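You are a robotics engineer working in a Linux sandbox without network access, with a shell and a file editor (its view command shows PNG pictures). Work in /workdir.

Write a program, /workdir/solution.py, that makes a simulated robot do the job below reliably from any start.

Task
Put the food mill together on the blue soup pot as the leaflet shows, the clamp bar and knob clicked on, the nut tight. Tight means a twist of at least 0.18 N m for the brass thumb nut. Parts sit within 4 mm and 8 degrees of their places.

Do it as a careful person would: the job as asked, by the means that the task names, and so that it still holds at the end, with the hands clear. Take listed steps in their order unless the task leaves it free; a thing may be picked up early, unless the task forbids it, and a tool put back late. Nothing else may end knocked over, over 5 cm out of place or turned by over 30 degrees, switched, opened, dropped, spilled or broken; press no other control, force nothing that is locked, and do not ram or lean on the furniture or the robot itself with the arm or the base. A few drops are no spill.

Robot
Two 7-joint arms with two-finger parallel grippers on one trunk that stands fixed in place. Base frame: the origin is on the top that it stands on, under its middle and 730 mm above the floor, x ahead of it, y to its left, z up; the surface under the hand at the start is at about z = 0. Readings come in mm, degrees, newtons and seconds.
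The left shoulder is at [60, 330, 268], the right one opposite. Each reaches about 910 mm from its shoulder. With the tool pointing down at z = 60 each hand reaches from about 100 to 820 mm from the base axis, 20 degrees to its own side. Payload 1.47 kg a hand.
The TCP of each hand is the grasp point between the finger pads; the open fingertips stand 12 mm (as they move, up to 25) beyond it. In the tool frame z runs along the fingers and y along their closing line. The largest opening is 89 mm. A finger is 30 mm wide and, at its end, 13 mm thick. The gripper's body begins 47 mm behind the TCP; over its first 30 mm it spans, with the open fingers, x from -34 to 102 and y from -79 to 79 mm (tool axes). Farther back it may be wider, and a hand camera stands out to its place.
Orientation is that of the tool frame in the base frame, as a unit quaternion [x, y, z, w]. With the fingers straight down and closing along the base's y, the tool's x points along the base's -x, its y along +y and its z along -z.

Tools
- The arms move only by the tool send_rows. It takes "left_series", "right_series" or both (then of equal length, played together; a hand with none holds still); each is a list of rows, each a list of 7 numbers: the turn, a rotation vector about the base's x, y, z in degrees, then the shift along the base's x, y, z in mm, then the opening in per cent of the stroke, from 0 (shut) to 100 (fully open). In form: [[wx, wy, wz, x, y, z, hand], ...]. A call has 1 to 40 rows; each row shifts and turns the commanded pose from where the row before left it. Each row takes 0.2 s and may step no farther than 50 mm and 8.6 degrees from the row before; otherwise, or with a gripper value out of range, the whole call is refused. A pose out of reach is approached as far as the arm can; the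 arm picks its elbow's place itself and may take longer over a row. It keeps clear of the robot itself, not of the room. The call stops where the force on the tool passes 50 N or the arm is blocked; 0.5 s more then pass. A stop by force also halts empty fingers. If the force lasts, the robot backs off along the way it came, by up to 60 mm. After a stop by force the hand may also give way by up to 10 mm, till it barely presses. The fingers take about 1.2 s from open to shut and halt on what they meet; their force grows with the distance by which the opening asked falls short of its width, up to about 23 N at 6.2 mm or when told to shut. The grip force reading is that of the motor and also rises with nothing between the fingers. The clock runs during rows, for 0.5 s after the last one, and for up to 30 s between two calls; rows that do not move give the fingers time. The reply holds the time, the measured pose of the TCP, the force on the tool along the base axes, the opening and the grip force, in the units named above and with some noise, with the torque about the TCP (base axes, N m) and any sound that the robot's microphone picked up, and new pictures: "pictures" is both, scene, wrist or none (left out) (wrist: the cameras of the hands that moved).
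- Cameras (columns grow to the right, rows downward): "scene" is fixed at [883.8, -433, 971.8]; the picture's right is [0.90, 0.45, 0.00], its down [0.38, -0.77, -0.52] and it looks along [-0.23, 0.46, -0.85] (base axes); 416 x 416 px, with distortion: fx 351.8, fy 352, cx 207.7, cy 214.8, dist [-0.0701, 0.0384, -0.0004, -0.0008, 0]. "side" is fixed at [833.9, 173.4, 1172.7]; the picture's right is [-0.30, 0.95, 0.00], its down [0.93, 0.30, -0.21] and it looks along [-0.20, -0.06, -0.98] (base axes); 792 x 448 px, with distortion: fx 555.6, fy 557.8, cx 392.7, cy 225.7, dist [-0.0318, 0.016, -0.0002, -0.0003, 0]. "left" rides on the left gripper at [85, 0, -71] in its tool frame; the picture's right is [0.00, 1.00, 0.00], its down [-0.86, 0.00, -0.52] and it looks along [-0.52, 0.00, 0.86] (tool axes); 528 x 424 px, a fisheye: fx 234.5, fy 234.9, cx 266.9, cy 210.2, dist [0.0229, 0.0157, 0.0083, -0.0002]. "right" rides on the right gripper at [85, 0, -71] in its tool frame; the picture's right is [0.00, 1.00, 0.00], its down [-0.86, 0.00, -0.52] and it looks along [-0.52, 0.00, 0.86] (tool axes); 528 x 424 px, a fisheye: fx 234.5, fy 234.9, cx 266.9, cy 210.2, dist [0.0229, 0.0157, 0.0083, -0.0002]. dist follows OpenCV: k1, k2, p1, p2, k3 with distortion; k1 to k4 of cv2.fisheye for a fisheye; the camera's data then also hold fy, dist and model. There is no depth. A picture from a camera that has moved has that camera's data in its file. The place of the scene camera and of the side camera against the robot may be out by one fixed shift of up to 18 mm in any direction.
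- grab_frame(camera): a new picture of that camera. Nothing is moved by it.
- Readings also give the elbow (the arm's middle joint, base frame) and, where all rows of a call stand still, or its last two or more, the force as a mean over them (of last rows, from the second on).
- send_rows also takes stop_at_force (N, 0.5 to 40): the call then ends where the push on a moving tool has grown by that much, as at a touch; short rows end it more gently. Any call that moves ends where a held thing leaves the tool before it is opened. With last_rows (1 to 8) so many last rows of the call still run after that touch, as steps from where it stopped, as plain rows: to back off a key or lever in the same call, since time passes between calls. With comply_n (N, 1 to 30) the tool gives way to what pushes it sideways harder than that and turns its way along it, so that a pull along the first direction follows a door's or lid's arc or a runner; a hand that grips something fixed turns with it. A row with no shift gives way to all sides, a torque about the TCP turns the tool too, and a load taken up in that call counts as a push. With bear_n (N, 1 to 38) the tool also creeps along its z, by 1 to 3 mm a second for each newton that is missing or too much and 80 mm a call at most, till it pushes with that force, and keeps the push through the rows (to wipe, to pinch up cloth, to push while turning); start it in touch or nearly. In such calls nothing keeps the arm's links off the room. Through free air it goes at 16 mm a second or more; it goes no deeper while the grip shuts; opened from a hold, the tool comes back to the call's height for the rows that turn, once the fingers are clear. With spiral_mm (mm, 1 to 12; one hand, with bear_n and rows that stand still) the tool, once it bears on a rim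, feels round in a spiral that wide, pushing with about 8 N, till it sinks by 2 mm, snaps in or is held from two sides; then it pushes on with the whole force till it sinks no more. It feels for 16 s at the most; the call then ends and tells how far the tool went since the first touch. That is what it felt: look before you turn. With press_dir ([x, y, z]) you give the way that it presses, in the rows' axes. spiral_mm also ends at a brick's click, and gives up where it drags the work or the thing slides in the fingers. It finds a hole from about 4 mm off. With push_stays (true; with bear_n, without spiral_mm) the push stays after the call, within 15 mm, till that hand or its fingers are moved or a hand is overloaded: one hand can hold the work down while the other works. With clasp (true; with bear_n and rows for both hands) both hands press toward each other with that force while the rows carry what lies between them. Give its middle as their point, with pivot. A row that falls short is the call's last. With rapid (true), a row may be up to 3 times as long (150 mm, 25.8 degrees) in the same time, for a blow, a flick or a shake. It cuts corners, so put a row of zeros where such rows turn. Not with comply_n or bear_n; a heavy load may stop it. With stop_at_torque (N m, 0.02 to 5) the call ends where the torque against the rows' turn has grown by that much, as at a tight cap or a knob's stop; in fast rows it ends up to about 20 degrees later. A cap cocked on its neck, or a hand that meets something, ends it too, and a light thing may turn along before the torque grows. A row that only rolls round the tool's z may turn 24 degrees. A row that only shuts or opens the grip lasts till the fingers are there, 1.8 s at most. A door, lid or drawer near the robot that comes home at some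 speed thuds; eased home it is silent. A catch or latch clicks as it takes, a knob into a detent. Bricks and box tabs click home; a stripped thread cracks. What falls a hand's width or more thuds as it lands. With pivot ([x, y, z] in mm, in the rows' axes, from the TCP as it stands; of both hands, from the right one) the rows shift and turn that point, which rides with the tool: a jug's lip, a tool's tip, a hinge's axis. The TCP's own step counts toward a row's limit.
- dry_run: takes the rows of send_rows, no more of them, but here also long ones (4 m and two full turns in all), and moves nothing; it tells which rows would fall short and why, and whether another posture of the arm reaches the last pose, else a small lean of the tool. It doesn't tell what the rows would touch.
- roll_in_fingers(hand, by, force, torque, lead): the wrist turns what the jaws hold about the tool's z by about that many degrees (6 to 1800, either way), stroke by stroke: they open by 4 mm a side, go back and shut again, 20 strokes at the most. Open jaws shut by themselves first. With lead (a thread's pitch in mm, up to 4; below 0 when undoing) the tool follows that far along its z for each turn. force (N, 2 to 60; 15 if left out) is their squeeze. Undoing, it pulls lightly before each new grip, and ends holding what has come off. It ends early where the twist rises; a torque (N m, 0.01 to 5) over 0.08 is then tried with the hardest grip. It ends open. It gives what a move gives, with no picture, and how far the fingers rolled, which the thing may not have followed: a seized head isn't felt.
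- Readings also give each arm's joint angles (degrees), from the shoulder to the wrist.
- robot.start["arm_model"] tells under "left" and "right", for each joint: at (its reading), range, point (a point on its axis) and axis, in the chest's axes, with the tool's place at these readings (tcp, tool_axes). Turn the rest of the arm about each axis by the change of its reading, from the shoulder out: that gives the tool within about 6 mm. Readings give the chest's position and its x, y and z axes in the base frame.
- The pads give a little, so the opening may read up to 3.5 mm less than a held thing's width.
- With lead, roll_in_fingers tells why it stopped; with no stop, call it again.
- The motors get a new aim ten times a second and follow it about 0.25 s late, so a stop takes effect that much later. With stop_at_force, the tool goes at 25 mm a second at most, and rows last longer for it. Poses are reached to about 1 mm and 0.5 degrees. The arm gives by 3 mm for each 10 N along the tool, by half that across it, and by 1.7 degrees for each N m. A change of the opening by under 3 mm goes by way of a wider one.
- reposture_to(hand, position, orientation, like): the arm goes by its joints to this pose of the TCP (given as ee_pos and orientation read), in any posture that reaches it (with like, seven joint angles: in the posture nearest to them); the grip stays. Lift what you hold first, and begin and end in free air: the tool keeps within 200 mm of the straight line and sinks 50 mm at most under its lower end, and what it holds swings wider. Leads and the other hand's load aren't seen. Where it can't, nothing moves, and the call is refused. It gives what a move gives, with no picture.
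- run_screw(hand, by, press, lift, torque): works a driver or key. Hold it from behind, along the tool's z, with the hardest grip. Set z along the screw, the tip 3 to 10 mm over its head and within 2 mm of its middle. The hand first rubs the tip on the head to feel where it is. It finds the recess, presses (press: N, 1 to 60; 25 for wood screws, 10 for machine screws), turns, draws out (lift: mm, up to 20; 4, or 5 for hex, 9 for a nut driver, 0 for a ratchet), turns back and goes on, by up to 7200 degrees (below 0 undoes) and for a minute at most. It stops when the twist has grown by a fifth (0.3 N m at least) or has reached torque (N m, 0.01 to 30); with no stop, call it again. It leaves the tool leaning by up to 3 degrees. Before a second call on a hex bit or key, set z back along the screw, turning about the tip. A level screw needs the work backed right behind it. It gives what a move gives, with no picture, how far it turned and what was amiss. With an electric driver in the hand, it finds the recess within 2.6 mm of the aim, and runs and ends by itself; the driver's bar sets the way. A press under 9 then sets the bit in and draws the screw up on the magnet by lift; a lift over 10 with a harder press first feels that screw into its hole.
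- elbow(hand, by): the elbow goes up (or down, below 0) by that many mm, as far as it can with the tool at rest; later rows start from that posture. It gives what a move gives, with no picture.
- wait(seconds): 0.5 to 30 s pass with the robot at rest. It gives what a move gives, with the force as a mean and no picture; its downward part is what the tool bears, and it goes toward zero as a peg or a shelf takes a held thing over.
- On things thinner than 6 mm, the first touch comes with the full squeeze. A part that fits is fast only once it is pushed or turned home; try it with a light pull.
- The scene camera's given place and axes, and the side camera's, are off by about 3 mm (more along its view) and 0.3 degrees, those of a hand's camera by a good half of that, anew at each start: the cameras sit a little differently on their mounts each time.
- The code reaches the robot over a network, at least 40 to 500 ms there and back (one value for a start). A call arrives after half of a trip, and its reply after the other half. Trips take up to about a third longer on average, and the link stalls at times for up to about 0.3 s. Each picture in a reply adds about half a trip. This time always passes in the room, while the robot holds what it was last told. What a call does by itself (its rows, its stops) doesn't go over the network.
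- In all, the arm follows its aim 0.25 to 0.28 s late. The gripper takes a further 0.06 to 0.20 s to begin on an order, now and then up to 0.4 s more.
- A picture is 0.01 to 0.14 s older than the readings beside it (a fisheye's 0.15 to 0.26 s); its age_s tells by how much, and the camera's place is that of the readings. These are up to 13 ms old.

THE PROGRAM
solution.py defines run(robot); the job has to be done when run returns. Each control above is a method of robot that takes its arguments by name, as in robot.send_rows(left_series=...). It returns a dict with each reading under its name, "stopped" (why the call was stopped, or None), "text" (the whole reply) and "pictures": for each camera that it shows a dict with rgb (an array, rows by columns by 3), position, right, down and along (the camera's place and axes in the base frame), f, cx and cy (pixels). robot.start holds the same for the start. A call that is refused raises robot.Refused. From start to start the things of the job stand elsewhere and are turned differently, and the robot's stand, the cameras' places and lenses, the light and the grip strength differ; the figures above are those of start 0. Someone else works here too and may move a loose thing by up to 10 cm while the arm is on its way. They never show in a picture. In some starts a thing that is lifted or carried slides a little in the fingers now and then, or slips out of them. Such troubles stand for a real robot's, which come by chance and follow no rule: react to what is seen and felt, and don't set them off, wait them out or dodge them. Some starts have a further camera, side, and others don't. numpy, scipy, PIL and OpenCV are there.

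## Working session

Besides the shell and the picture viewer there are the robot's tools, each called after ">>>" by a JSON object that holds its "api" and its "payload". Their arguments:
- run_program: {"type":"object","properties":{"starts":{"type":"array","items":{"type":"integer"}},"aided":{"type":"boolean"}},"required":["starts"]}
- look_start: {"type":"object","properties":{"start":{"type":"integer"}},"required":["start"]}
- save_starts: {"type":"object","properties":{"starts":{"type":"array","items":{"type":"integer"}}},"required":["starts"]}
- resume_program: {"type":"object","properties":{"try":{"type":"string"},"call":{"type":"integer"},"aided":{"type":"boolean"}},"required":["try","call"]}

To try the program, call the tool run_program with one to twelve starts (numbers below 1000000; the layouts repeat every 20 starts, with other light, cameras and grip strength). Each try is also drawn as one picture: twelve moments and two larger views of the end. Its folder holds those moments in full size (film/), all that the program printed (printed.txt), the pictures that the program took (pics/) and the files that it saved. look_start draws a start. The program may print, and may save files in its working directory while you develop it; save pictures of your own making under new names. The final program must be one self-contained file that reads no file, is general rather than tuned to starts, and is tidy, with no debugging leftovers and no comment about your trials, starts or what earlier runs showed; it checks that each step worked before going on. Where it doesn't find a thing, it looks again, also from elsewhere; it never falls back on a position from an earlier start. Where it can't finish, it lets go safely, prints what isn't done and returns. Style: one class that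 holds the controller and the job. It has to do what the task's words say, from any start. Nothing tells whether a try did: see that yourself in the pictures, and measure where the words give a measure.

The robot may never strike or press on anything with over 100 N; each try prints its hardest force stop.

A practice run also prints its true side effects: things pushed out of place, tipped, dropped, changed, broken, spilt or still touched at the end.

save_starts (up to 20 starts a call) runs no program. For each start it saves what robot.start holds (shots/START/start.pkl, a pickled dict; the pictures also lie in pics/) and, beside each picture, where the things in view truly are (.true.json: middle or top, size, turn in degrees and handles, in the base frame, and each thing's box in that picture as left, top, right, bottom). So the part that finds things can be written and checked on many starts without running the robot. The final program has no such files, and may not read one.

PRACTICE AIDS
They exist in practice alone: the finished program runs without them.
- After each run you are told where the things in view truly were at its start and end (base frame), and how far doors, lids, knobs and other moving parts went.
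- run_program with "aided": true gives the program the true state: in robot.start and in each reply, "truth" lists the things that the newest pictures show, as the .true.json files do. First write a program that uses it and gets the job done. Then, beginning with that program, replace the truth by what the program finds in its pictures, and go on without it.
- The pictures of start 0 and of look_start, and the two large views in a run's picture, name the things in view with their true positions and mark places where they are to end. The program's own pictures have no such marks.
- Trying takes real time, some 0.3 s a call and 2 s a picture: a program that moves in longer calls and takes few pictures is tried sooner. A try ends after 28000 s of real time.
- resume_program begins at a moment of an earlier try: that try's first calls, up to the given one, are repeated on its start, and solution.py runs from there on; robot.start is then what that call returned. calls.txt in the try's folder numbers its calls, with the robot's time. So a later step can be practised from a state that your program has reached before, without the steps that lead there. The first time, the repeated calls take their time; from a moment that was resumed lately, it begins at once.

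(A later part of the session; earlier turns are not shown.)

```bash
cd /workdir; cat src/c_vision.py
```

```text
# --------------------------------------------------------------------------------------- vision

CHANNELS = np.array([[1 / 3, 1 / 3, 1 / 3], [1.2, -1.2, 0], [0.8, 0.8, -1.6]], np.float32)
SPAN = 280


def slopes_of(rgb):
    """The gradients of brightness and colour along columns and rows, as shares of the brightness."""
    smooth = cv2.GaussianBlur(rgb, (0, 0), 0.6) @ CHANNELS.T
    scale = 1 / (cv2.GaussianBlur(smooth[..., 0], (0, 0), 2.0) + 40)[..., None]
    return [cv2.Scharr(smooth, cv2.CV_32F, *order) * scale / 32 for order in ((1, 0), (0, 1))]


def chroma_of(rgb):
    logs = np.log(cv2.GaussianBlur(rgb, (0, 0), 0.8) + 6)
    return logs[..., :2] - logs[..., 1:]


def make_view(picture, camera, covers=()):
    """A picture with its camera's pose, its gradients, and the posed solids in front of it."""
    rgb = picture["rgb"].astype(np.float32)
    return SimpleNamespace(rgb=rgb, slopes=slopes_of(rgb), camera=camera, eye=camera[:3, 3], covers=list(covers),
                           k=picture["dist"], focal=np.array([picture["f"], picture["fy"]]),
                           centre=np.array([picture["cx"], picture["cy"]]) - 0.5, overhead=None)


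def counter_chroma(views):
    """The counter's colour as the camera of these views renders it."""
    grid = np.stack(np.meshgrid(np.arange(280, 660, 8.0), np.arange(-450, 450, 8.0), 0), axis=-1).reshape(-1, 3)
    seen = np.vstack([sample(chroma_of(view.rgb), project(view, grid))[in_sight(view, grid)] for view in views])
    return np.median(seen[seen.sum(axis=1) < np.percentile(seen.sum(axis=1), 20) + 0.2], axis=0)


def add_colours(view, counter):
    """Give a view its maps of red, brass, grey, wood and fine texture."""
    warm, yellow = np.moveaxis(chroma_of(view.rgb) - counter.astype(np.float32), -1, 0)
    red = np.clip((warm - 0.45) / 0.3, 0, 1)
    brass = np.clip((yellow - 1.2 * warm - 0.2) / 0.25, 0, 1)
    grey = np.clip((-yellow - 0.02) / 0.07, 0, 1) * (1 - red)
    wood = np.clip((warm + yellow - 0.15) / 0.15, 0, 1) * (1 - red) * (1 - brass)
    gx, gy = (slope[..., 0] for slope in view.slopes)
    xx, xy, yy = (cv2.GaussianBlur(product, (0, 0), 2.5) for product in (gx * gx, gx * gy, gy * gy))
    weaker = np.sqrt(np.maximum(xx + yy - np.hypot(xx - yy, 2 * xy), 0) / 2)
    busy = np.clip((weaker - 0.01) / 0.025, 0, 1) * (1 - red) * (1 - brass) * (1 - wood)
    view.colours = np.dstack([red, brass, grey, wood, busy])
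    return view


def project(view, points):
    """The pixels of points in a fisheye view."""
    p = (points - view.eye) @ view.camera[:3, :3]
    radius = np.hypot(p[..., 0], p[..., 1]) + 1e-9
    angle = np.arctan2(radius, p[..., 2])
    square, k = angle * angle, view.k
    bent = angle * (1 + square * (k[0] + square * (k[1] + square * (k[2] + square * k[3]))))
    return p[..., :2] * (bent / radius)[..., None] * view.focal + view.centre


def sample(image, pixels):
    """The image's values at an array of pixels with two or three dimensions."""
    flat = pixels.reshape(len(pixels), -1, 2).astype(np.float32)
    values = cv2.remap(image, flat, None, cv2.INTER_LINEAR)
    return values.reshape(pixels.shape[:-1] + image.shape[2:])


def in_sight(view, points, others=()):
    """Which of the points lie in the picture, hidden by neither the view's covers nor the others."""
    pixels = project(view, points)
    seen = (np.linalg.norm(pixels - view.centre, axis=1) < 258) & (pixels[:, 1] > 4) & (pixels[:, 1] < 335)
    rays = unit(points - view.eye)
    for model, pose in [*view.covers, *others]:
        towards = carry(pose, model.middle) - view.eye
        near = seen & (towards @ towards - (rays @ towards) ** 2 < model.radius ** 2 + 4)
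        if near.any():
            back = inverse(pose)
            seen[near] = ~hidden(model, carry(back, points[near]), carry(back, view.eye))
    return seen


def edge_evidence(model, pose, view, reach, others, pivot):
    """For each visible edge point: how it moves with a shift and a turn, and the edges found across it."""
    points, tangents = visible_edges(model, carry(inverse(pose), view.eye))
    points, tangents = carry(pose, points), tangents @ pose[:3, :3].T
    seen = in_sight(view, points, others)
    if not seen.any():
        return None
    points, tangents = points[seen], tangents[seen]
    offsets = np.arange(-2 * reach - 1, 2 * reach + 1.5) / 2
    pixels = project(view, points)
    by_axis = (project(view, points[:, None] + 0.1 * np.eye(3)) - pixels[:, None]) * 10
    along = np.einsum("na,nap->np", tangents, by_axis)
    share = np.minimum(np.linalg.norm(along, axis=1) * model.step / 2, 1)
    across = unit(along) @ np.array([[0.0, 1.0], [-1.0, 0.0]])
    motion = np.einsum("nap,np->na", by_axis, across)
    jacobian = np.c_[motion, np.cross(points - pivot, motion) * np.pi / 180]
    probes = pixels[:, None] + offsets[:, None] * across[:, None]
    gx, gy = (sample(slope, probes) for slope in view.slopes)
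    square = ((gx * across[:, :1, None] + gy * across[:, 1:, None]) ** 2).sum(axis=2)
    strength = np.sqrt(square) * (square / ((gx * gx + gy * gy).sum(axis=2) + 1e-12)) ** 2
    left, here, right = np.sqrt(square[:, :-2]), np.sqrt(square[:, 1:-1]), np.sqrt(square[:, 2:])
    peak = (here > left) & (here >= right)
    places = offsets[1:-1] + peak * 0.25 * (right - left) / np.maximum(2 * here - left - right, 1e-9)
    strength = strength[:, 1:-1] ** 1.5
    return jacobian, places, peak * strength / (strength + 0.025 ** 1.5), share


def fit_together(things, views, spread, reaches=(8, 4, 2), others=(), frame=None):
    """Move posed models as one body onto the views' edges.

    spread: how far they may be off along and about the frame's axes (the base's, at the first thing's middle).
    Gives the motion and the share of their edges that the pictures bear out.
    """
    frame = shift(*carry(things[0][1], things[0][0].middle)) if frame is None else frame
    axes = np.kron(np.eye(2), frame[:3, :3])
    prior = axes @ np.diag(1 / np.square(spread)) @ axes.T
    motion, total, score = np.eye(4), np.zeros(6), 0.0
    for reach in reaches:
        pivot = carry(motion, frame[:3, 3])
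        moved = [(model, motion @ pose) for model, pose in things]
        found = [edge_evidence(*thing, view, reach, [*others, *moved[:i], *moved[i + 1:]], pivot)
                 for i, thing in enumerate(moved) for view in views]
        if not any(found):
            return motion, 0.0
        jacobian, places, strength, share = (np.concatenate(item) for item in zip(*filter(None, found)))
        change = np.zeros(6)
        for width in np.geomspace(reach / 2, max(reach / 5, 0.6), 8):
            belief = strength * np.exp(-0.5 * ((places - (jacobian @ change)[:, None]) / width) ** 2)
            mass = belief.sum(axis=1) + 1e-9
            weighted = jacobian.T * (share * mass / (mass + 0.25)) / (6 * width ** 2 + 2)
            change = np.linalg.solve(weighted @ jacobian + prior,
                                     weighted @ ((belief * places).sum(axis=1) / mass) - prior @ total)
        near = strength * np.exp(-0.5 * ((places - (jacobian @ change)[:, None]) / 0.8) ** 2)
        score = float(near.max(axis=1) @ share / (share.sum() + 5))
        motion = shift(*(pivot + change[:3])) @ turn(change[3:]) @ shift(*-pivot) @ motion
        total += change
    return motion, score


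def fit_edges(model, pose, views, spread, reaches=(8, 4, 2), others=(), frame=None):
    motion, score = fit_together([(model, pose)], views, spread, reaches, others, frame)
    return motion @ pose, score


def thinned(points, most):
    return points[np.linspace(0, len(points) - 1, min(most, len(points))).astype(int)]


def colour_share(model, pose, views, others=()):
    """How much of the model's patch shows its colour."""
    if model.colour is None:
        return 1.0
    patch = carry(pose, thinned(model.patch, 200))
    values = np.concatenate([sample(view.colours, project(view, patch))[in_sight(view, patch, others), model.colour - RED]
                             for view in views])
    return float(values.sum() / (len(values) + 10))


def overhead(view):
    """A view's edges in six directions and its colours, as a camera that looks straight down would see them."""
    if view.overhead is None:
        offsets = np.arange(-SPAN, SPAN + 1) / view.focal[0]
        rays = np.stack(np.meshgrid(offsets, offsets, -1.0, indexing="ij"), axis=-1)[:, :, 0]
        pixels = project(view, view.eye + rays)
        gy, gx = slopes_of(sample(view.rgb, pixels))
        xx, xy, yy = ((a * b).sum(axis=2) for a, b in ((gx, gx), (gx, gy), (gy, gy)))
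        edges = []
        for angle in np.radians(range(0, 180, 30)):
            square = np.maximum(xx * math.sin(angle) ** 2 - xy * math.sin(2 * angle) + yy * math.cos(angle) ** 2, 0)
            strength = square * (square / (xx + yy + 1e-12)) ** 6
            edges.append(strength / (strength + 0.02 ** 2))
        maps = np.dstack([*edges, sample(view.colours, pixels)])
        view.overhead = (maps * 255).astype(np.uint8), rays[::5, ::5]
    return view.overhead


def layer_maker(views, xs, ys, floor, others):
    """Gives a function from a height to the views' mean overhead maps on a level grid at that height."""
    sources = []
    for view in views:
        maps, rays = overhead(view)
        drop = view.eye[2] - floor
        free = in_sight(view, view.eye + rays.reshape(-1, 3) * drop, others).reshape(rays.shape[:2])
        weight = cv2.resize((free / (rays * rays).sum(axis=2) ** 2).astype(np.float32), maps.shape[:2]) / drop
        size = int((xs[1] - xs[0]) * view.focal[0] / drop) + 1 | 1
        edges = cv2.dilate(maps[..., :RED].copy(), np.ones((size, size), np.uint8))
        sources.append((view, weight, np.moveaxis(np.dstack([edges, maps[..., RED:]]), -1, 0)))

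    @functools.cache
    def layer(z):
        total, mass = np.zeros((BUSY + 1, len(xs), len(ys)), np.float32), np.full((len(xs), len(ys)), 2e-4, np.float32)
        for view, weight, maps in sources:
            scale = view.focal[0] / max(view.eye[2] - z, 1)
            rows, columns = (np.rint((axis - at) * scale + SPAN).astype(int) for axis, at in zip((xs, ys), view.eye))
            i, j = (slice(*np.searchsorted(index, (0, 2 * SPAN))) for index in (rows, columns))
            part = weight[rows[i]][:, columns[j]]
            total[:, i, j] += maps[:, rows[i]][:, :, columns[j]] * part
            mass[i, j] += part
        return (total / mass).astype(np.uint8)
    return layer


def marks(model, rest):
    """A model lying on z = 0 about the z axis: its pose, and its edges and colour as rows of x, y, z, channel."""
    skin = carry(rest, model.skin)
    pose = shift(*-carry(rest, model.middle)[:2], -skin[:, 2].min()) @ rest
    points, tangents = visible_edges(model, carry(inverse(pose), (1, 1, 400)))
    tangents = tangents @ pose[:3, :3].T
    edges = np.c_[carry(pose, points), np.rint(np.arctan2(tangents[:, 1], tangents[:, 0]) * 6 / np.pi) % 6]
    groups = [thinned(edges[(np.abs(tangents[:, 2]) < 0.9) & (edges[:, 2] < 110)], 50)]
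    if model.colour is not None:
        groups.append(np.insert(carry(pose, thinned(model.patch, 24)), 3, model.colour, axis=1))
    return pose, groups


def guesses(model, views, window, floor, others, count):
    """The poses, with their middles in a window ((x, x), (y, y)), that match the views best at a rough look."""
    cell, rim = max(3.0, model.step), int(model.radius / max(3.0, model.step)) + 2
    xs, ys = (np.arange(low - rim * cell, high + rim * cell, cell) for low, high in window)
    layer = layer_maker(views, xs, ys, floor, others)
    rows, columns, found = len(xs) - 2 * rim, len(ys) - 2 * rim, []
    for rest in model.rests:
        pose, groups = marks(model, rest)
        score = np.ones((rows, columns), np.float32)
        for group in groups:
            total = np.zeros((rows, columns), np.uint16)
            for i, j, z, channel in np.rint(group / (cell, cell, 4, 1)).astype(int) + (rim, rim, 0, 0):
                total += layer(floor + 4 * z)[channel, i:i + rows, j:j + columns]
            score *= total / np.float32(255 * len(group)) + np.float32(0.1)
        for _ in range(3):
            i, j = np.unravel_index(score.argmax(), score.shape)
            found.append((score[i, j], shift(xs[i + rim], ys[j + rim], floor) @ pose))
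            score[max(i - 8, 0):i + 9, max(j - 8, 0):j + 9] = 0
    chosen = []
    for _, pose in sorted(found, key=lambda item: -item[0]):
        close = [other for other in chosen if np.linalg.norm(carry(pose - other, model.middle)) < 25]
        if len(close) < count - 3 and len(chosen) < count and all(misfit(model, pose, other) > 1 for other in close):
            chosen.append(pose)
    return chosen


def misfit(model, a, b):
    """How far two poses of a model differ, in steps that an edge fit can bridge."""
    return max(np.linalg.norm(carry(a - b, model.middle)) / 8, np.linalg.norm(rotation_of(a @ inverse(b))) / 20)


def best_views(model, pose, views, others, count=3):
    """The views that show most of a model, and largest."""
    skin = carry(pose, thinned(model.skin, 60))
    worth = [in_sight(view, skin, others).mean() ** 2 / np.linalg.norm(skin[0] - view.eye) for view in views]
    return [views[i] for i in np.argsort(worth)[::-1][:count] if worth[i] > 0.15 * max(worth)]


def refine(model, poses, views, spread, others=()):
    """Fit each of the poses; gives the best one and its score."""
    best = None, 0.0
    for pose in poses:
        useful = best_views(model, pose, views, others, 3 if model.radius < 150 else 8)
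        if useful:
            pose, score = fit_edges(model, pose, useful, spread, (6, 4, 2, 2), others)
            score *= min(1, 0.1 + 1.4 * colour_share(model, pose, useful, others))
            best = (pose, score) if score > best[1] else best
    return best
```

```bash
cd /workdir; cat dev.py; cat t10.py; cat lib1.py; cat exp.py
```

```text
import glob,pickle,json,sys,time
import numpy as np
np.set_printoptions(precision=2,suppress=True,linewidth=170)
for _f in sorted(glob.glob('/workdir/src/*.py')): exec(compile(open(_f).read(),_f,'exec'))
def L(run,n): return pickle.load(open(f'/workdir/runs/{run}/{n}.pkl','rb'))
def campose(p):
    T=np.eye(4); M=np.array([p['right'],p['down'],p['along']]).T; u,_,vt=np.linalg.svd(M); T[:3,:3]=u@vt; T[:3,3]=p['position']; return T
def sheet(ims,cols,out='/workdir/v/a.png'):
    ims=[np.clip(i,0,255).astype(np.uint8) for i in ims]
    ims=[np.repeat(i[...,None],3,2) if i.ndim==2 else i for i in ims]
    while len(ims)%cols: ims.append(np.zeros_like(ims[0]))
    cv2.imwrite(out,np.vstack([np.hstack(ims[i:i+cols]) for i in range(0,len(ims),cols)])[...,::-1])
def overlay(view,items,n=400,others=(),pad=8,label=None,dots=True):
    px=[]
    for m,pose in items:
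        p,_=visible_edges(m,carry(inverse(pose),view.camera[:3,3])); p=carry(pose,p)
        px.append(project(view,p[in_sight(view,p,others)]))
    allp=px[0] if len(px[0]) else project(view,carry(items[0][1],items[0][0].skin))
    lo,hi=allp.min(0),allp.max(0); c=(lo+hi)/2; h=(hi-lo).max()/2+pad; s=n/(2*h)
    M=np.array([[s,0,-(c[0]-h)*s],[0,s,-(c[1]-h)*s]])
    im=np.clip(cv2.warpAffine(view.rgb,M,(n,n),flags=cv2.INTER_CUBIC),0,255).astype(np.uint8)
    for q,col in zip(px,[(0,255,0),(0,255,255),(255,0,255)]*5):
        for u in (q-(c-h))*s if dots else []: cv2.circle(im,(int(u[0]*16),int(u[1]*16)),14,col,-1,cv2.LINE_AA,4)
    if label: cv2.putText(im,label,(4,16),0,0.5,(255,255,0),1)
    return im
def desc(T): return f"{T[:3,3]} yaw {yaw_of(T):.1f} tilt {tilt_of(T):.1f}"
def nominal():
    M=np.eye(4); a=math.radians(31.125)
    M[:3,:3]=np.array([[0,1,0],[-math.cos(a),0,-math.sin(a)],[-math.sin(a),0,math.cos(a)]]).T; M[:3,3]=[85.15,0,-70.25]; return M
def pert(M,x): return placed(turn(x[3:6])@M,M[:3,3]+x[:3])
def joint(views,setup,x,sig,reaches=(8,4,2,2)):
    """setup(x)-> list of (model,pose,view index,camera pose). generic GN"""
    x=np.array(x,float); x0=x.copy(); prior=np.diag(1/np.square(sig))
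    for reach in reaches:
        base=setup(x); alt=[setup(x+0.01*e) for e in np.eye(len(x))]; F=[]
        for k,(m,T,i,C) in enumerate(base):
            views[i].camera=C; e=edge_evidence(m,T,views[i],reach,())
            if not e: continue
            rel=inverse(C)@T@shift(*m.middle); D=[]
            for a in alt:
                d=inverse(rel)@inverse(a[k][3])@a[k][1]@shift(*m.middle); D.append(np.r_[d[:3,3],rotation_of(d)]/0.01)
            F.append((e[0]@np.array(D).T,*e[1:]))
        J,pl,st,sh=(np.concatenate(i) for i in zip(*F)); ch=np.zeros(len(x))
        for w in np.geomspace(reach/2,max(reach/5,.6),8):
            be=st*np.exp(-.5*((pl-(J@ch)[:,None])/w)**2); ma=be.sum(1)+1e-9
            W=J.T*(sh*ma/(ma+.25))/(6*w*w+2); ch=np.linalg.solve(W@J+prior,W@((be*pl).sum(1)/ma)-prior@(x-x0))
        x+=ch
    sc=(st*np.exp(-.5*((pl-(J@ch)[:,None])/.8)**2)).max(1)@sh/sh.sum()
    return x,sc,np.sqrt(np.diag(np.linalg.inv(W@J+prior)))
def hough(views,T,rr,zz,res=0.25,arc=(0,360),per=False):
    rs=np.arange(*rr,res); zs=np.arange(*zz,res)[::-1]; ang=np.radians(np.linspace(*arc,72,endpoint=False)); out=[]
    R_,Z_=np.meshgrid(rs,zs)
    for v in views:
        acc=np.zeros(R_.shape)
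        for a in ang:
            P=np.stack([R_*np.cos(a),R_*np.sin(a),Z_],-1); u=project(v,carry(T,P)); t=unit(project(v,carry(T,P+.1*np.array([-np.sin(a),np.cos(a),0])))-u)
            gx,gy=(sample(s,u) for s in v.slopes); g=np.linalg.norm(-gx*t[...,1:]+gy*t[...,:1],axis=-1); gt=np.linalg.norm(gx*t[...,:1]+gy*t[...,1:],axis=-1)
            acc+=np.clip(np.minimum(g,.12)-gt,0,None)
        out.append(acc/len(ang))
    im=np.mean(out,0); return im,rs,zs
def showh(im,rs,zs,s=8,step=5):
    k=s*(rs[1]-rs[0]); o=cv2.applyColorMap(np.clip(cv2.resize(im,None,fx=k,fy=k,interpolation=cv2.INTER_CUBIC)/im.max()*255,0,255).astype(np.uint8),cv2.COLORMAP_INFERNO)[...,::-1].copy()
    for r in range(int(np.ceil(rs[0]/step))*step,int(rs[-1])+1,step): cv2.putText(o,str(r),(int((r-rs[0])*s),10),0,.35,(0,255,0)); o[::3,int((r-rs[0])*s)]=90
    for z in range(int(np.ceil(zs[-1]/step))*step,int(zs[0])+1,step): cv2.putText(o,str(z),(0,int((zs[0]-z)*s)),0,.35,(0,255,0)); o[int((zs[0]-z)*s),::3]=90
    return o
def peaks(im,rs,zs,n=8):
    m=(im==cv2.dilate(im,np.ones((7,7)))); i,j=np.nonzero(m); o=np.argsort(-im[i,j])[:n]
    return [(round(rs[j[k]],2),round(zs[i[k]],2),round(im[i[k],j[k]],3)) for k in o]
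from scipy.spatial import cKDTree
def alledges(m,eye): return np.vstack([m.points]+[lathe_edges(b,eye,m.step)[0] for b in m.lathes])
def joint(views,setup,x,sig,reaches=(8,4,2,2),others=()):
    x=np.array(x,float); x0=x.copy(); prior=np.diag(1/np.square(sig))
    for reach in reaches:
        base=setup(x); alt=[setup(x+0.05*e) for e in np.eye(len(x))]; F=[]
        for k,(m,T,i,C) in enumerate(base):
            v=views[i]; v.camera=C; e=edge_evidence(m,T,v,reach,others)
            if not e: continue
            eye=carry(inverse(T),C[:3,3]); P,_=visible_edges(m,eye); P=P[in_sight(v,carry(T,P),others)]
            rel=inverse(C)@T; D=[]
            for a in alt:
                m2=a[k][0]; Q=P
                if m2 is not m:
                    A=alledges(m2,eye); Q=A[cKDTree(A).query(P)[1]]
                    Q=np.where(np.linalg.norm(Q-P,axis=1,keepdims=True)>0.3,P,Q)
                D.append(((carry(inverse(rel)@inverse(a[k][3])@a[k][1],Q)-P)*e[0][:,:3]).sum(1)/0.05)
            F.append((np.array(D).T,*e[1:]))
        J,pl,st,sh=(np.concatenate(i) for i in zip(*F)); ch=np.zeros(len(x))
        for w in np.geomspace(reach/2,max(reach/5,.6),8):
            be=st*np.exp(-.5*((pl-(J@ch)[:,None])/w)**2); ma=be.sum(1)+1e-9
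            W=J.T*(sh*ma/(ma+.25))/(6*w*w+2); ch=np.linalg.solve(W@J+prior,W@((be*pl).sum(1)/ma)-prior@(x-x0))
        x+=ch
    sc=(st*np.exp(-.5*((pl-(J@ch)[:,None])/.8)**2)).max(1)@sh/sh.sum()
    return x,sc,np.sqrt(np.diag(np.linalg.inv(W@J+prior)))
import functools
def cached(f):
    g=functools.lru_cache(None)(lambda t:f(*t)); return lambda x:g(tuple(np.round(x,5)))
def survey(s):
    P=pickle.load(open(glob.glob(f'/workdir/runs/01[01]_start{s}/survey.pkl')[0],'rb')); mount={}; V=[]
    for p in P:
        h=p['hand']
        if h not in mount:
            T,sc=fit_edges(finger_outline(),np.eye(4),[make_view(p,MOUNT)],[3,3,3,.1,.1,.15],(10,4,2,2)); mount[h]=inverse(T)@MOUNT
        V.append(make_view(p,p['tool']@mount[h],[(solid(boxes=finger_boxes(p['gap'],1),step=50),p['tool'])]))
    for k in (0,1):
        c=counter_chroma(V[k::2]); [add_colours(v,c) for v in V[k::2]]
    T={}
    for p in P:
        for t in p['truth']: T[{'arm':'crank','shaker':'shaker'}.get(t['name'].split()[-1],t['name'].split()[-1])+(('L' if t['centre'][1]>100 else 'R') if 'board' in t['name'] else '')]=t
    return V,T,P
from dev import *
FLAT=(8,8,.01,.01,.01,3); FREE=(6,6,6,12,12,12)
for s in map(int,sys.argv[1:]):
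    V,T,P=survey(s); t0=time.time(); out=[]; oth=[]
    C,sc=refine(MODELS['counter'],guesses(MODELS['counter'],V,((420,640),(-300,300)),0,[],4),V,FLAT); out.append(f'counter {C[:2,3]} {yaw_of(C):.1f} {sc:.2f}')
    Lf,sc=refine(MODELS['leaflet'],guesses(MODELS['leaflet'],V,((100,330),(-350,400)),0,[],5),V,FLAT); t=T['leaflet']
    out.append(f"leaf {carry(Lf,[-95.5,0,0])[:2]-t['centre'][:2]} {yaw_of(Lf)+90-t['yaw']:.1f} {sc:.2f}")
    oth.append((solid(boxes=[box((-3,0),(-211,211),(0,302))],step=50),Lf@turn(Y*-29.4)))
    W=((200,C[0,3]),(C[1,3]-603,C[1,3]+603))
    for k,w in (('L',(0,600)),('R',(-600,0))):
        B,sc=refine(MODELS['board'],guesses(MODELS['board'],V,(W[0],w),0,oth,4),V,FLAT); t=T['board'+k]
        f=[fit_edges(MODELS['fittings'],B@turn(Z*a),V,(1,1,.1,.01,.01,.1),(2,))[1] for a in (0,180)]
        out.append(f"board {B[:2,3]-t['centre'][:2]} {wrap(yaw_of(B)+90-t['yaw'],180):.1f} {sc:.2f} fit {np.array(f)}")
    print(s,' | '.join(out),round(time.time()-t0,1)); out=[]
    for n in ('pot','hopper','disc','paddle','bar','knob','nut','crank','spring'):
        t0=time.time(); m=MODELS[n]; G=guesses(m,V,W,4,oth,8); t1=time.time(); p,sc=refine(m,G,V,FREE,oth); t=T[n]
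        e=carry(p,m.middle)-t['centre']; oth.append((m,p))
        ey=wrap(heading(p[:3,0])-t['yaw'],180 if n=='bar' else 360) if n in('hopper','paddle','bar','crank') else 0
        bad=np.linalg.norm(e)>5 or abs(tilt_of(p)-t['tilt'])>6 or abs(ey)>6
        out.append(f"{n} {sc:.2f} ({t1-t0:.1f}+{time.time()-t1:.1f}s)"+(f" BAD {e} tilt {tilt_of(p):.0f}/{t['tilt']} yaw {ey:.0f}" if bad else ''))
    print('   ',' | '.join(out),flush=True)
import pickle
DOWN=turn(Y*180)
class B:
    def __init__(s,robot):
        s.r=robot; s.last=robot.start; s.aim={h:s.tool(h) for h in('left','right')}; s.op={h:min(100,s.last[h+'_finger_gap']/.89) for h in s.aim}
    def tool(s,h):
        T=np.eye(4); T[:3,:3]=Rotation.from_quat(s.last[h+'_orientation']).as_matrix(); T[:3,3]=s.last[h+'_ee_pos']; return T
    def send(s,h,rows,**kw):
        for i in range(0,len(rows),40):
            s.last=s.r.send_rows(**{h+'_series':rows[i:i+40]},**kw)
            if s.last['stopped'] or 'bear_n' in kw or 'comply_n' in kw:
                s.aim[h]=s.tool(h); break
        for l in s.last['text'].split('\n'):
            if not any(l.startswith(k) for k in('time_s','left_','right_','chest')) and 'allow a turn' not in l and 'so far' not in l: print('   !',l)
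        return s.last
    def go(s,h,T,op=None,step=45,astep=8,still=0,**kw):
        if op is not None: s.op[h]=op
        d=T[:3,3]-s.aim[h][:3,3]; w=rotation_of(T@inverse(s.aim[h]))
        n=max(1,int(math.ceil(max(np.linalg.norm(d)/step,np.linalg.norm(w)/astep))))
        s.aim[h]=T.copy()
        return s.send(h,[[*map(float,w/n),*map(float,d/n),s.op[h]]]*n+[[0,0,0,0,0,0,s.op[h]]]*still,**kw)
    def rel(s,h,d,**kw): return s.go(h,shift(*d)@s.aim[h],**kw)
    def exact(s,h,T,**kw):
        s.go(h,T,still=2,**kw); s.aim[h]=s.tool(h); s.go(h,T,still=2); s.aim[h]=s.tool(h)
    def grip(s,h,op):
        s.op[h]=op; return s.send(h,[[0,0,0,0,0,0,op]])
    def shot(s,h,name):
        r=s.send(h,[[0,0,0,0,0,0,s.op[h]]]*2,pictures='wrist')
        pic=dict(r['pictures'][h]); pic['tool']=s.tool(h); pic['gap']=r[h+'_finger_gap']; pic['hand']=h; pic['truth']=r.get('truth')
        pickle.dump(pic,open(name+'.pkl','wb')); return pic
    def yaw(s,h):
        T=s.aim[h]; p=T[:3,3]; y=yaw_of(T@DOWN); j=s.last[h+'_joint angles'][6]
        az=math.degrees(math.atan2(p[1]-(330 if h=='left' else -330),p[0]-60))
        est= az+180+j if h=='left' else az-180-j
        return y+360*round((est-y)/360)
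    def fly(s,h,p,yaw,pitch=0,op=None,safe=200,step=45):
        p0=s.aim[h][:3,3]; y0=s.yaw(h); z=max(safe,p[2])
        if p0[2]<z-5: s.go(h,placed(s.aim[h],[p0[0],p0[1],z]),step=step)
        p0=s.aim[h][:3,3]; n=int(abs(yaw-y0)//150)+1
        for i in range(1,n+1):
            s.go(h,level(p0+(np.array([p[0],p[1],z])-p0)*i/n,y0+(yaw-y0)*i/n)@DOWN,op,step=step)
        s.go(h,level(p,yaw)@turn(Y*pitch)@DOWN,step=step)
    def truth(s): return {t['name'].split()[-1]:t for t in (s.last.get('truth') or s.r.start['truth'])}
    def st(s,h,tag=''):
        l=s.last; print(tag,h,l['time_s'],l[h+'_ee_pos'],'F',l[h+'_wrist_force'],'T',l[h+'_ft_torque'],'gap',l[h+'_finger_gap'],l[h+'_gripper_force'])
    mount={}
    def view(s,h,name):
        p=s.shot(h,name); s.aim[h]=s.tool(h)
        if h not in s.mount:
            v=make_view(p,MOUNT); T,sc=fit_edges(finger_outline(),np.eye(4),[v],[3,3,3,.1,.1,.15],(10,4,2,2)); s.mount[h]=inverse(T)@MOUNT
        p['mount']=s.mount[h]; pickle.dump(p,open(name+'.pkl','wb'))
        return make_view(p,p['tool']@s.mount[h],[(solid(boxes=finger_boxes(p['gap'],1),step=50),p['tool'])])
    def tpose(s,nm):
        t=s.truth()[{'crank':'arm'}.get(nm,nm)]; T=level([*t['centre'][:2],t['foot_top_z'][0]],t['yaw'])
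        return T@shift({'hopper':-40.5,'crank':-30.5}.get(nm,0))
    def fit(s,nm,T,vs,spread=(3,3,3,2,2,3),others=(),tag=''):
        m=MODELS[nm] if isinstance(nm,str) else nm
        T1,sc=fit_edges(m,T,vs,spread,(8,4,2,2),others); print('  fit',tag,nm if isinstance(nm,str) else '',desc(T1),round(sc,2),'rel',(inverse(T)@T1)[:3,3],rotation_of(inverse(T)@T1)); return T1
    def to(s,h,T,op=None,safe=200,step=30):
        y=yaw_of(T@DOWN)%360-(360 if h=='right' else 0)
        s.fly(h,[T[0,3],T[1,3],max(safe,T[2,3])],y,op=op,safe=safe,step=step); s.go(h,placed(T,s.aim[h][:3,3]),astep=6); s.go(h,T,step=step)
    def carry_to(s,h,T,safe,step=20):
        A=s.aim[h]; s.go(h,placed(A,[A[0,3],A[1,3],safe]),step=step); s.go(h,placed(T,[T[0,3],T[1,3],safe]),step=step,astep=5); s.go(h,T,step=step)
def desc(T): return f"{T[:3,3]} yaw {yaw_of(T):.1f} tilt {tilt_of(T):.1f}"
np.set_printoptions(precision=2,suppress=True)
def both(b,Tl,Tr):
    ds={};n=1
    for h,T in(('left',Tl),('right',Tr)):
        d=T[:3,3]-b.aim[h][:3,3]; w=rotation_of(T@inverse(b.aim[h])); ds[h]=np.r_[w,d]; b.aim[h]=T
        n=max(n,int(math.ceil(max(np.linalg.norm(d)/48,np.linalg.norm(w)/8.4))))
    b.last=b.r.send_rows(**{h+'_series':[[*map(float,ds[h]/n),100]]*n+[[0]*6+[100]]*2 for h in ds},pictures='wrist')
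def keep(b,out):
    for h in('left','right'):
        p=dict(b.last['pictures'][h]); p['tool']=b.tool(h); p['gap']=b.last[h+'_finger_gap']; p['hand']=h; p['truth']=b.last.get('truth'); p['joints']=b.last[h+'_joint angles']; p['elbow']=b.last[h+'_elbow']; out.append(p)
def run(robot):
    b=B(robot); out=[]; keep(b,out)
    for (xl,yl),(xr,yr) in(((560,200),(470,-460)),((480,380),(570,-280)),((560,560),(490,-100))):
        both(b,level([xl,yl,290],90)@DOWN,level([xr,yr,290],-90)@DOWN); keep(b,out)
    pickle.dump(out,open('survey.pkl','wb'))
```

```bash
cd /workdir; cat exp4.py; echo ------; cat exp3.py | head -80; ls runs/009_start8 runs/010_start0; cat runs/009_start8/printed.txt | tail -40
```

```text
def roll(b,R,**kw):
    b.last=b.r.roll_in_fingers(hand=R,**kw); b.aim[R]=b.tool(R); b.op[R]=b.last['right_finger_gap']/.89
    print([l for l in b.last['text'].split('\n') if not l.startswith(('left_','right_','chest'))],[k for k in b.last if not k.startswith(('left_','right_','chest'))]); b.st(R); b.st('left'); print(b.last['right_joint angles'])
def run(robot):
    b=B(robot); R,Lf='right','left'
    b.mount[R]=MOUNT
    b.view(Lf,'l0')
    roll(b,R,by=90,force=15,torque=0.25,lead=1.0)
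    v=b.view(R,'n3'); t=b.truth(); print(t['arm'],t['nut'],t['paddle'])
    C=level([*t['paddle']['centre'][:2],163.5],t['arm']['yaw']); y=t['arm']['yaw']
    pin=carry(C,[62,0,20])
    T=placed(turn(Z*y)@turn(Y*80)@turn(Z*180)@DOWN,pin)@shift(z=-16); print(T)
    b.fly(Lf,[T[0,3],T[1,3]+170,280],y+180,safe=280)
    b.go(Lf,T@shift(z=-100),astep=6); print(b.last['left_joint angles'],b.last['left_elbow']); b.view(Lf,'k0')
    b.exact(Lf,T@shift(z=-40),op=30,step=15); b.view(Lf,'k1')
    b.go(Lf,T,step=5,stop_at_force=3); b.exact(Lf,T); b.st(Lf,'at pin'); b.grip(Lf,0); b.st(Lf,'shut'); b.view(Lf,'k2')
    for i in range(6):
        roll(b,R,by=720,force=15,torque=0.25,lead=1.0)
        v=b.view(R,'n4%d'%i); t=b.truth(); print(t['arm'],t['nut']); b.fit('nut',level([*t['nut']['centre'][:2],t['nut']['foot_top_z'][0]]),[v],(1,1,2,2,2,.01))
        if b.last['right_ee_pos'][2]<200 or t['nut']['foot_top_z'][0]<178.5 and i>0 and prev==t['nut']['foot_top_z'][0]: break
        prev=t['nut']['foot_top_z'][0]
------
def run(robot):
    b=B(robot); R,Lf='right','left'
    H=level([457.5,94.3,70.5],-90); Pa=level([457.8,94.2,76.5],180); Ba=level([457.6,94.1,130.6],90)
    C=level([687.5,352.5,0],89); N=level([599,-360,9])
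    b.view(Lf,'l0'); b.view(R,'r0')
    oth=[(MODELS['hopper'],H),(MODELS['bar'],Ba)]
    G=shift(z=27.5)@turn(Z*0)@DOWN
    b.to(Lf,C@G@shift(z=-60)); v=b.view(Lf,'c0'); C=b.fit('crank',C,[v],(3,3,.3,.1,.1,2))
    b.go(Lf,C@G@shift(z=-30),op=50); b.exact(Lf,C@G,step=10); b.st(Lf,'before'); b.grip(Lf,0); b.st(Lf,'shut')
    goal=level([Pa[0,3],Pa[1,3],164.5],180)
    b.carry_to(Lf,shift(z=35)@goal@G,260); v=b.view(Lf,'c1'); b.st(Lf,'over'); Ch=b.fit('crank',b.tool(Lf)@inverse(G),[v],(1,1,2,2,2,2)); G1=inverse(Ch)@b.tool(Lf)
    Pa=b.fit('paddle',Pa,[v],(2,2,1,1,1,3),others=oth+[(MODELS['crank'],Ch)])
    b.exact(Lf,shift(z=28)@goal@G1,step=10); b.st(Lf,'28'); b.rel(Lf,[0,0,-36],step=3,stop_at_force=3); b.st(Lf,'down'); print(desc(b.tool(Lf)@inverse(G1)))
    b.view(Lf,'c2')
    b.grip(Lf,60); b.rel(Lf,[0,0,60],step=20); b.grip(Lf,100); v=b.view(Lf,'c3'); C=b.fit('crank',goal,[v]); Ba=b.fit('bar',Ba,[v],others=[(MODELS['crank'],C)])
    b.fly(Lf,[400,480,330],90,safe=280)
    G=shift(z=28.5)@turn(Z*-170)@DOWN
    b.to(R,N@G@shift(z=-60)); v=b.view(R,'n0'); N=b.fit('nut',N,[v],(3,3,.3,.1,.1,.01))
    b.go(R,N@G@shift(z=-30),op=55); b.exact(R,N@G,step=10); b.st(R,'before'); b.grip(R,0); b.st(R,'shut')
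    goal=level([C[0,3],C[1,3],178.3],60)
    b.carry_to(R,shift(z=25)@goal@G,280); v=b.view(R,'n1'); b.st(R,'over'); Nh=b.fit('nut',b.tool(R)@inverse(G),[v],(1,1,2,2,2,.01)); G1=inverse(Nh)@b.tool(R)
    b.exact(R,shift(z=14)@goal@G1,step=10); b.st(R,'14'); b.rel(R,[0,0,-20],step=2,stop_at_force=3); b.st(R,'down'); print(desc(b.tool(R)@inverse(G1)))
    b.view(R,'n2')
    for i in range(3):
        b.last=robot.roll_in_fingers(hand=R,by=720,force=15,torque=0.25,lead=1.0); print(b.last['text']); b.aim[R]=b.tool(R); b.op[R]=b.last['right_finger_gap']/.89
        v=b.view(R,'n3%d'%i); b.fit('nut',goal,[v],(1,1,6,2,2,.01)); b.fit('crank',C,[v],(1,1,1,2,2,20))
runs/009_start8:
calls.txt
film
film.png
k0.pkl
k1.pkl
k2.pkl
l0.pkl
n3.pkl
n40.pkl
n41.pkl
n42.pkl
n43.pkl
n44.pkl
n45.pkl
pics
printed.txt
solution.py

runs/010_start0:
calls.txt
film
film.png
pics
printed.txt
solution.py
survey.pkl
   ! the left forearm leant on something, up to 39 N
   ! the left forearm leant on something, up to 28 N
at pin left 349.7 [423.1, 166.6, 185.6] F [-0.2, 0.2, -0.6] T [0.02, 0.03, 0.02] gap 27.7 0.1
shut left 351.1 [423.1, 166.6, 185.5] F [0.7, 0.5, 0.5] T [-0.01, 0.01, 0.0] gap 0.3 22.0
['time_s: 403.8', 'hardest press of base, trunk or arm so far: 43 N', 'stops so far: 1', 'fingers rolled: 720.0', 'strokes: 6'] ['stopped', 'text', 'time_s', 'hardest press of base, trunk or arm so far', 'stops so far', 'fingers rolled', 'strokes', 'truth', 'pictures']
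 right 403.8 [458.4, 95.0, 215.0] F [0.8, 0.5, -1.0] T [0.02, -0.01, 0.0] gap 40.8 0.1
 left 403.8 [423.1, 166.6, 185.6] F [1.3, -0.1, 0.1] T [0.02, 0.01, 0.01] gap 0.3 21.6
[44.6, 22.3, 2.8, 89.9, -1.2, 67.7, 68.0]
{'name': 'crank arm', 'centre': [607.0, 290.0, 19.0], 'size': [83.0, 22.0, 30.0], 'yaw': 116.0, 'tilt': 90, 'foot_top_z': [6.0, 32.0]} {'name': 'brass thumb nut', 'centre': [458.0, 96.0, 193.0], 'size': [28.0, 27.0, 16.0], 'yaw': -166.0, 'tilt': 0, 'foot_top_z': [185.0, 201.0]}
  fit  nut [458.58  96.86 183.84] yaw 0.0 tilt 0.4 0.71 rel [ 0.58  0.86 -1.16] [-0.37 -0.17  0.  ]
['time_s: 456.6', 'hardest press of base, trunk or arm so far: 43 N', 'stops so far: 1', 'fingers rolled: 720.0', 'strokes: 6'] ['stopped', 'text', 'time_s', 'hardest press of base, trunk or arm so far', 'stops so far', 'fingers rolled', 'strokes', 'truth', 'pictures']
 right 456.6 [456.8, 94.6, 214.5] F [0.9, 0.6, 0.2] T [0.02, 0.04, -0.01] gap 40.8 0.0
 left 456.6 [423.1, 166.6, 185.6] F [-0.4, 0.2, 0.2] T [0.01, 0.0, 0.04] gap 0.3 22.1
[40.5, 22.6, 7.8, 89.6, -3.3, 68.4, 69.7]
{'name': 'crank arm', 'centre': [607.0, 290.0, 19.0], 'size': [83.0, 22.0, 30.0], 'yaw': 116.0, 'tilt': 90, 'foot_top_z': [6.0, 32.0]} {'name': 'brass thumb nut', 'centre': [457.0, 94.0, 193.0], 'size': [28.0, 27.0, 16.0], 'yaw': -166.0, 'tilt': 0, 'foot_top_z': [185.0, 201.0]}
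  fit  nut [457.25  95.39 183.82] yaw 0.0 tilt 0.6 0.7 rel [ 0.25  1.39 -1.18] [-0.48 -0.38  0.  ]
['time_s: 509.2', 'hardest press of base, trunk or arm so far: 43 N', 'stops so far: 1', 'fingers rolled: 720.0', 'strokes: 6'] ['stopped', 'text', 'time_s', 'hardest press of base, trunk or arm so far', 'stops so far', 'fingers rolled', 'strokes', 'truth', 'pictures']
 right 509.2 [457.1, 93.7, 214.5] F [-0.3, -0.2, 0.4] T [0.0, -0.04, -0.01] gap 40.8 0.1
 left 509.2 [423.1, 166.6, 185.6] F [0.5, -0.4, 0.5] T [0.0, 0.01, 0.02] gap 0.3 22.0
[39.8, 23.0, 8.9, 89.1, -4.2, 69.2, 70.7]
{'name': 'crank arm', 'centre': [607.0, 290.0, 19.0], 'size': [83.0, 22.0, 30.0], 'yaw': 116.0, 'tilt': 90, 'foot_top_z': [6.0, 32.0]} {'name': 'brass thumb nut', 'centre': [457.0, 93.0, 193.0], 'size': [28.0, 27.0, 16.0], 'yaw': -166.0, 'tilt': 0, 'foot_top_z': [185.0, 201.0]}
  fit  nut [457.64  94.18 183.74] yaw 0.0 tilt 0.7 0.7 rel [ 0.64  1.18 -1.26] [-0.62 -0.36  0.  ]
['time_s: 561.8', 'hardest press of base, trunk or arm so far: 43 N', 'stops so far: 1', 'fingers rolled: 720.0', 'strokes: 6'] ['stopped', 'text', 'time_s', 'hardest press of base, trunk or arm so far', 'stops so far', 'fingers rolled', 'strokes', 'truth', 'pictures']
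 right 561.8 [458.6, 93.8, 214.8] F [0.2, -0.7, 0.5] T [-0.04, 0.0, 0.02] gap 40.8 0.0
 left 561.8 [423.1, 166.6, 185.6] F [0.2, 0.2, 0.5] T [-0.01, -0.01, -0.02] gap 0.3 21.7
[39.4, 24.1, 9.2, 87.1, -4.1, 71.0, 70.7]
{'name': 'crank arm', 'centre': [607.0, 290.0, 19.0], 'size': [83.0, 22.0, 30.0], 'yaw': 116.0, 'tilt': 90, 'foot_top_z': [6.0, 32.0]} {'name': 'brass thumb nut', 'centre': [457.0, 92.0, 193.0], 'size': [28.0, 27.0, 16.0], 'yaw': -166.0, 'tilt': 1, 'foot_top_z': [185.0, 201.0]}
  fit  nut [457.6   93.4  183.59] yaw 0.0 tilt 1.1 0.7 rel [ 0.6   1.4  -1.41] [-1.04 -0.27  0.  ]
['time_s: 614.5', 'hardest press of base, trunk or arm so far: 43 N', 'stops so far: 1', 'fingers rolled: 720.0', 'strokes: 6'] ['stopped', 'text', 'time_s', 'hardest press of base, trunk or arm so far', 'stops so far', 'fingers rolled', 'strokes', 'truth', 'pictures']
 right 614.5 [459.0, 94.2, 214.8] F [0.3, 0.8, 0.0] T [0.02, -0.01, 0.02] gap 40.8 0.1
 left 614.5 [423.1, 166.6, 185.6] F [0.0, -0.7, -0.5] T [0.01, -0.02, 0.0] gap 0.3 22.0
[39.8, 24.3, 8.9, 86.8, -4.2, 71.2, 71.3]
{'name': 'crank arm', 'centre': [607.0, 290.0, 19.0], 'size': [83.0, 22.0, 30.0], 'yaw': 116.0, 'tilt': 90, 'foot_top_z': [6.0, 32.0]} {'name': 'brass thumb nut', 'centre': [457.0, 92.0, 193.0], 'size': [28.0, 27.0, 16.0], 'yaw': -166.0, 'tilt': 0, 'foot_top_z': [185.0, 201.0]}
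  fit  nut [457.26  93.24 183.45] yaw -0.0 tilt 0.6 0.71 rel [ 0.26  1.24 -1.55] [-0.51 -0.32 -0.  ]
['time_s: 667.1', 'hardest press of base, trunk or arm so far: 43 N', 'stops so far: 1', 'fingers rolled: 720.0', 'strokes: 6'] ['stopped', 'text', 'time_s', 'hardest press of base, trunk or arm so far', 'stops so far', 'fingers rolled', 'strokes', 'truth', 'pictures']
 right 667.1 [458.4, 93.7, 215.1] F [0.2, -0.1, -0.3] T [0.01, -0.04, 0.01] gap 40.8 0.0
 left 667.1 [423.1, 166.6, 185.6] F [-0.7, -0.8, -0.5] T [-0.01, -0.01, 0.0] gap 0.3 22.1
[40.0, 24.8, 8.8, 85.9, -4.3, 72.3, 72.2]
{'name': 'crank arm', 'centre': [607.0, 290.0, 19.0], 'size': [83.0, 22.0, 30.0], 'yaw': 116.0, 'tilt': 90, 'foot_top_z': [6.0, 32.0]} {'name': 'brass thumb nut', 'centre': [457.0, 92.0, 192.0], 'size': [28.0, 27.0, 16.0], 'yaw': -167.0, 'tilt': 1, 'foot_top_z': [184.0, 200.0]}
  fit  nut [457.54  92.9  182.46] yaw 0.0 tilt 0.7 0.72 rel [ 0.54  0.9  -1.54] [-0.7   0.04  0.  ]
```

View /workdir/start0/pics/000_scene.png

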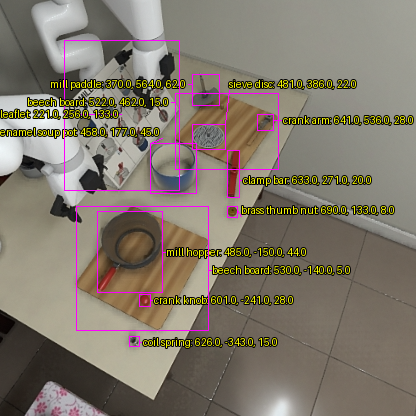

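```bash
cd /workdir; python3 -c "
import pickle
s=pickle.load(open('shots/0/start.pkl','rb'))
print(s.keys())
print(s['arm_model'])
print({k:(v if k!='rgb' else v.shape) for k,v in s['pictures']['scene'].items()})
print({k:(v if k!='rgb' else v.shape) for k,v in s['pictures']['left'].items()})
"; ls shots shots/0 shots/0/pics; ls v
```

```text
dict_keys(['stopped', 'text', 'time_s', 'left_ee_pos', 'left_orientation', 'left_wrist_force', 'left_ft_torque', 'left_finger_gap', 'left_gripper_force', 'left_joint angles', 'left_elbow', 'right_ee_pos', 'right_orientation', 'right_wrist_force', 'right_ft_torque', 'right_finger_gap', 'right_gripper_force', 'right_joint angles', 'right_elbow', 'chest position', 'chest axes', 'pictures', 'arm_model'])
{'left': {'at': [38.21, -19.82, -15.15, 120.88, -5.19, 78.35, -155.0], 'range': [[-175.0, 175.0], [-116.0, 118.0], [-175.0, 175.0], [-3.0, 181.0], [-175.0, 175.0], [-95.0, 178.0], [-175.0, 175.0]], 'point': [[60.0, 330.0, 0.0], [60.0, 330.0, 0.0], [-18.1, 391.5, 275.7], [27.9, 372.7, 292.9], [349.0, 230.9, 299.3], [349.0, 230.9, 299.3], [417.9, 198.8, 202.3]], 'axis': [[0.0, 0.0, -1.0], [0.6186, 0.7857, 0.0], [0.2664, -0.2097, -0.9408], [0.404, 0.9105, -0.0886], [-0.8878, 0.4136, 0.202], [0.4223, 0.9065, 0.0001], [0.0, -0.0001, 1.0]], 'slides': [False, False, False, False, False, False, False], 'tcp': [417.9, 198.8, 52.5], 'tool_axes': [[-1.0, -0.0003, 0.0], [-0.0003, 1.0, 0.0001], [0.0, 0.0001, -1.0]]}, 'right': {'at': [83.25, -19.81, -50.59, 119.45, -15.81, 74.03, -141.19], 'range': [[-175.0, 175.0], [-116.0, 118.0], [-175.0, 175.0], [-3.0, 181.0], [-175.0, 175.0], [-95.0, 178.0], [-175.0, 175.0]], 'point': [[60.0, -330.0, 0.0], [60.0, -330.0, 0.0], [48.3, -428.6, 275.7], [92.3, -402.3, 287.0], [378.0, -199.3, 264.4], [378.0, -199.3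, 264.4], [437.2, -151.7, 167.4]], 'axis': [[0.0, 0.0, 1.0], [-0.9931, 0.1175, 0.0], [-0.0398, -0.3366, 0.9408], [-0.545, 0.7965, 0.2619], [0.7489, 0.6029, -0.2751], [-0.6271, 0.7789, -0.0001], [0.0, 0.0, -1.0]], 'slides': [False, False, False, False, False, False, False], 'tcp': [437.2, -151.7, 17.6], 'tool_axes': [[-1.0, -0.0005, 0.0], [-0.0005, 1.0, 0.0], [0.0, 0.0, -1.0]]}}
{'position': array([ 883.8, -433. ,  971.8]), 'right': array([0.8953, 0.4454, 0.    ]), 'down': array([ 0.3807, -0.7652, -0.5191]), 'along': array([-0.2312,  0.4648, -0.8547]), 'f': 351.8, 'cx': 207.7, 'cy': 214.8, 'fy': 352.0, 'dist': array([-0.0701,  0.0384, -0.0004, -0.0008,  0.    ]), 'model': 'radial', 'age_s': 0.116, 'rgb': (416, 416, 3)}
{'position': array([332.7, 197.3, 390.5]), 'right': array([-0.0013,  1.    ,  0.0027]), 'down': array([ 8.553e-01, -2.000e-04,  5.180e-01]), 'along': array([ 0.518 ,  0.0029, -0.8553]), 'f': 234.5, 'cx': 266.9, 'cy': 210.2, 'fy': 234.9, 'dist': array([ 0.0229,  0.0157,  0.0083, -0.0002]), 'model': 'fisheye', 'age_s': 0.227, 'rgb': (424, 528, 3)}
shots:
0
1
10
11
12
13
14
15
16
17
18
19
2
3
4
5
6
7
8
9

shots/0:
pics
start.pkl

shots/0/pics:
000_left.json
000_left.png
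000_left.true.json
000_right.json
000_right.png
000_right.true.json
000_scene.json
000_scene.png
000_scene.true.json
000_side.json
000_side.png
000_side.true.json
a.png
b.png
c.png
l0.png
l1.png
l2.png
l3.png
l4.png
l5.png
l6.png
o1
o2
```

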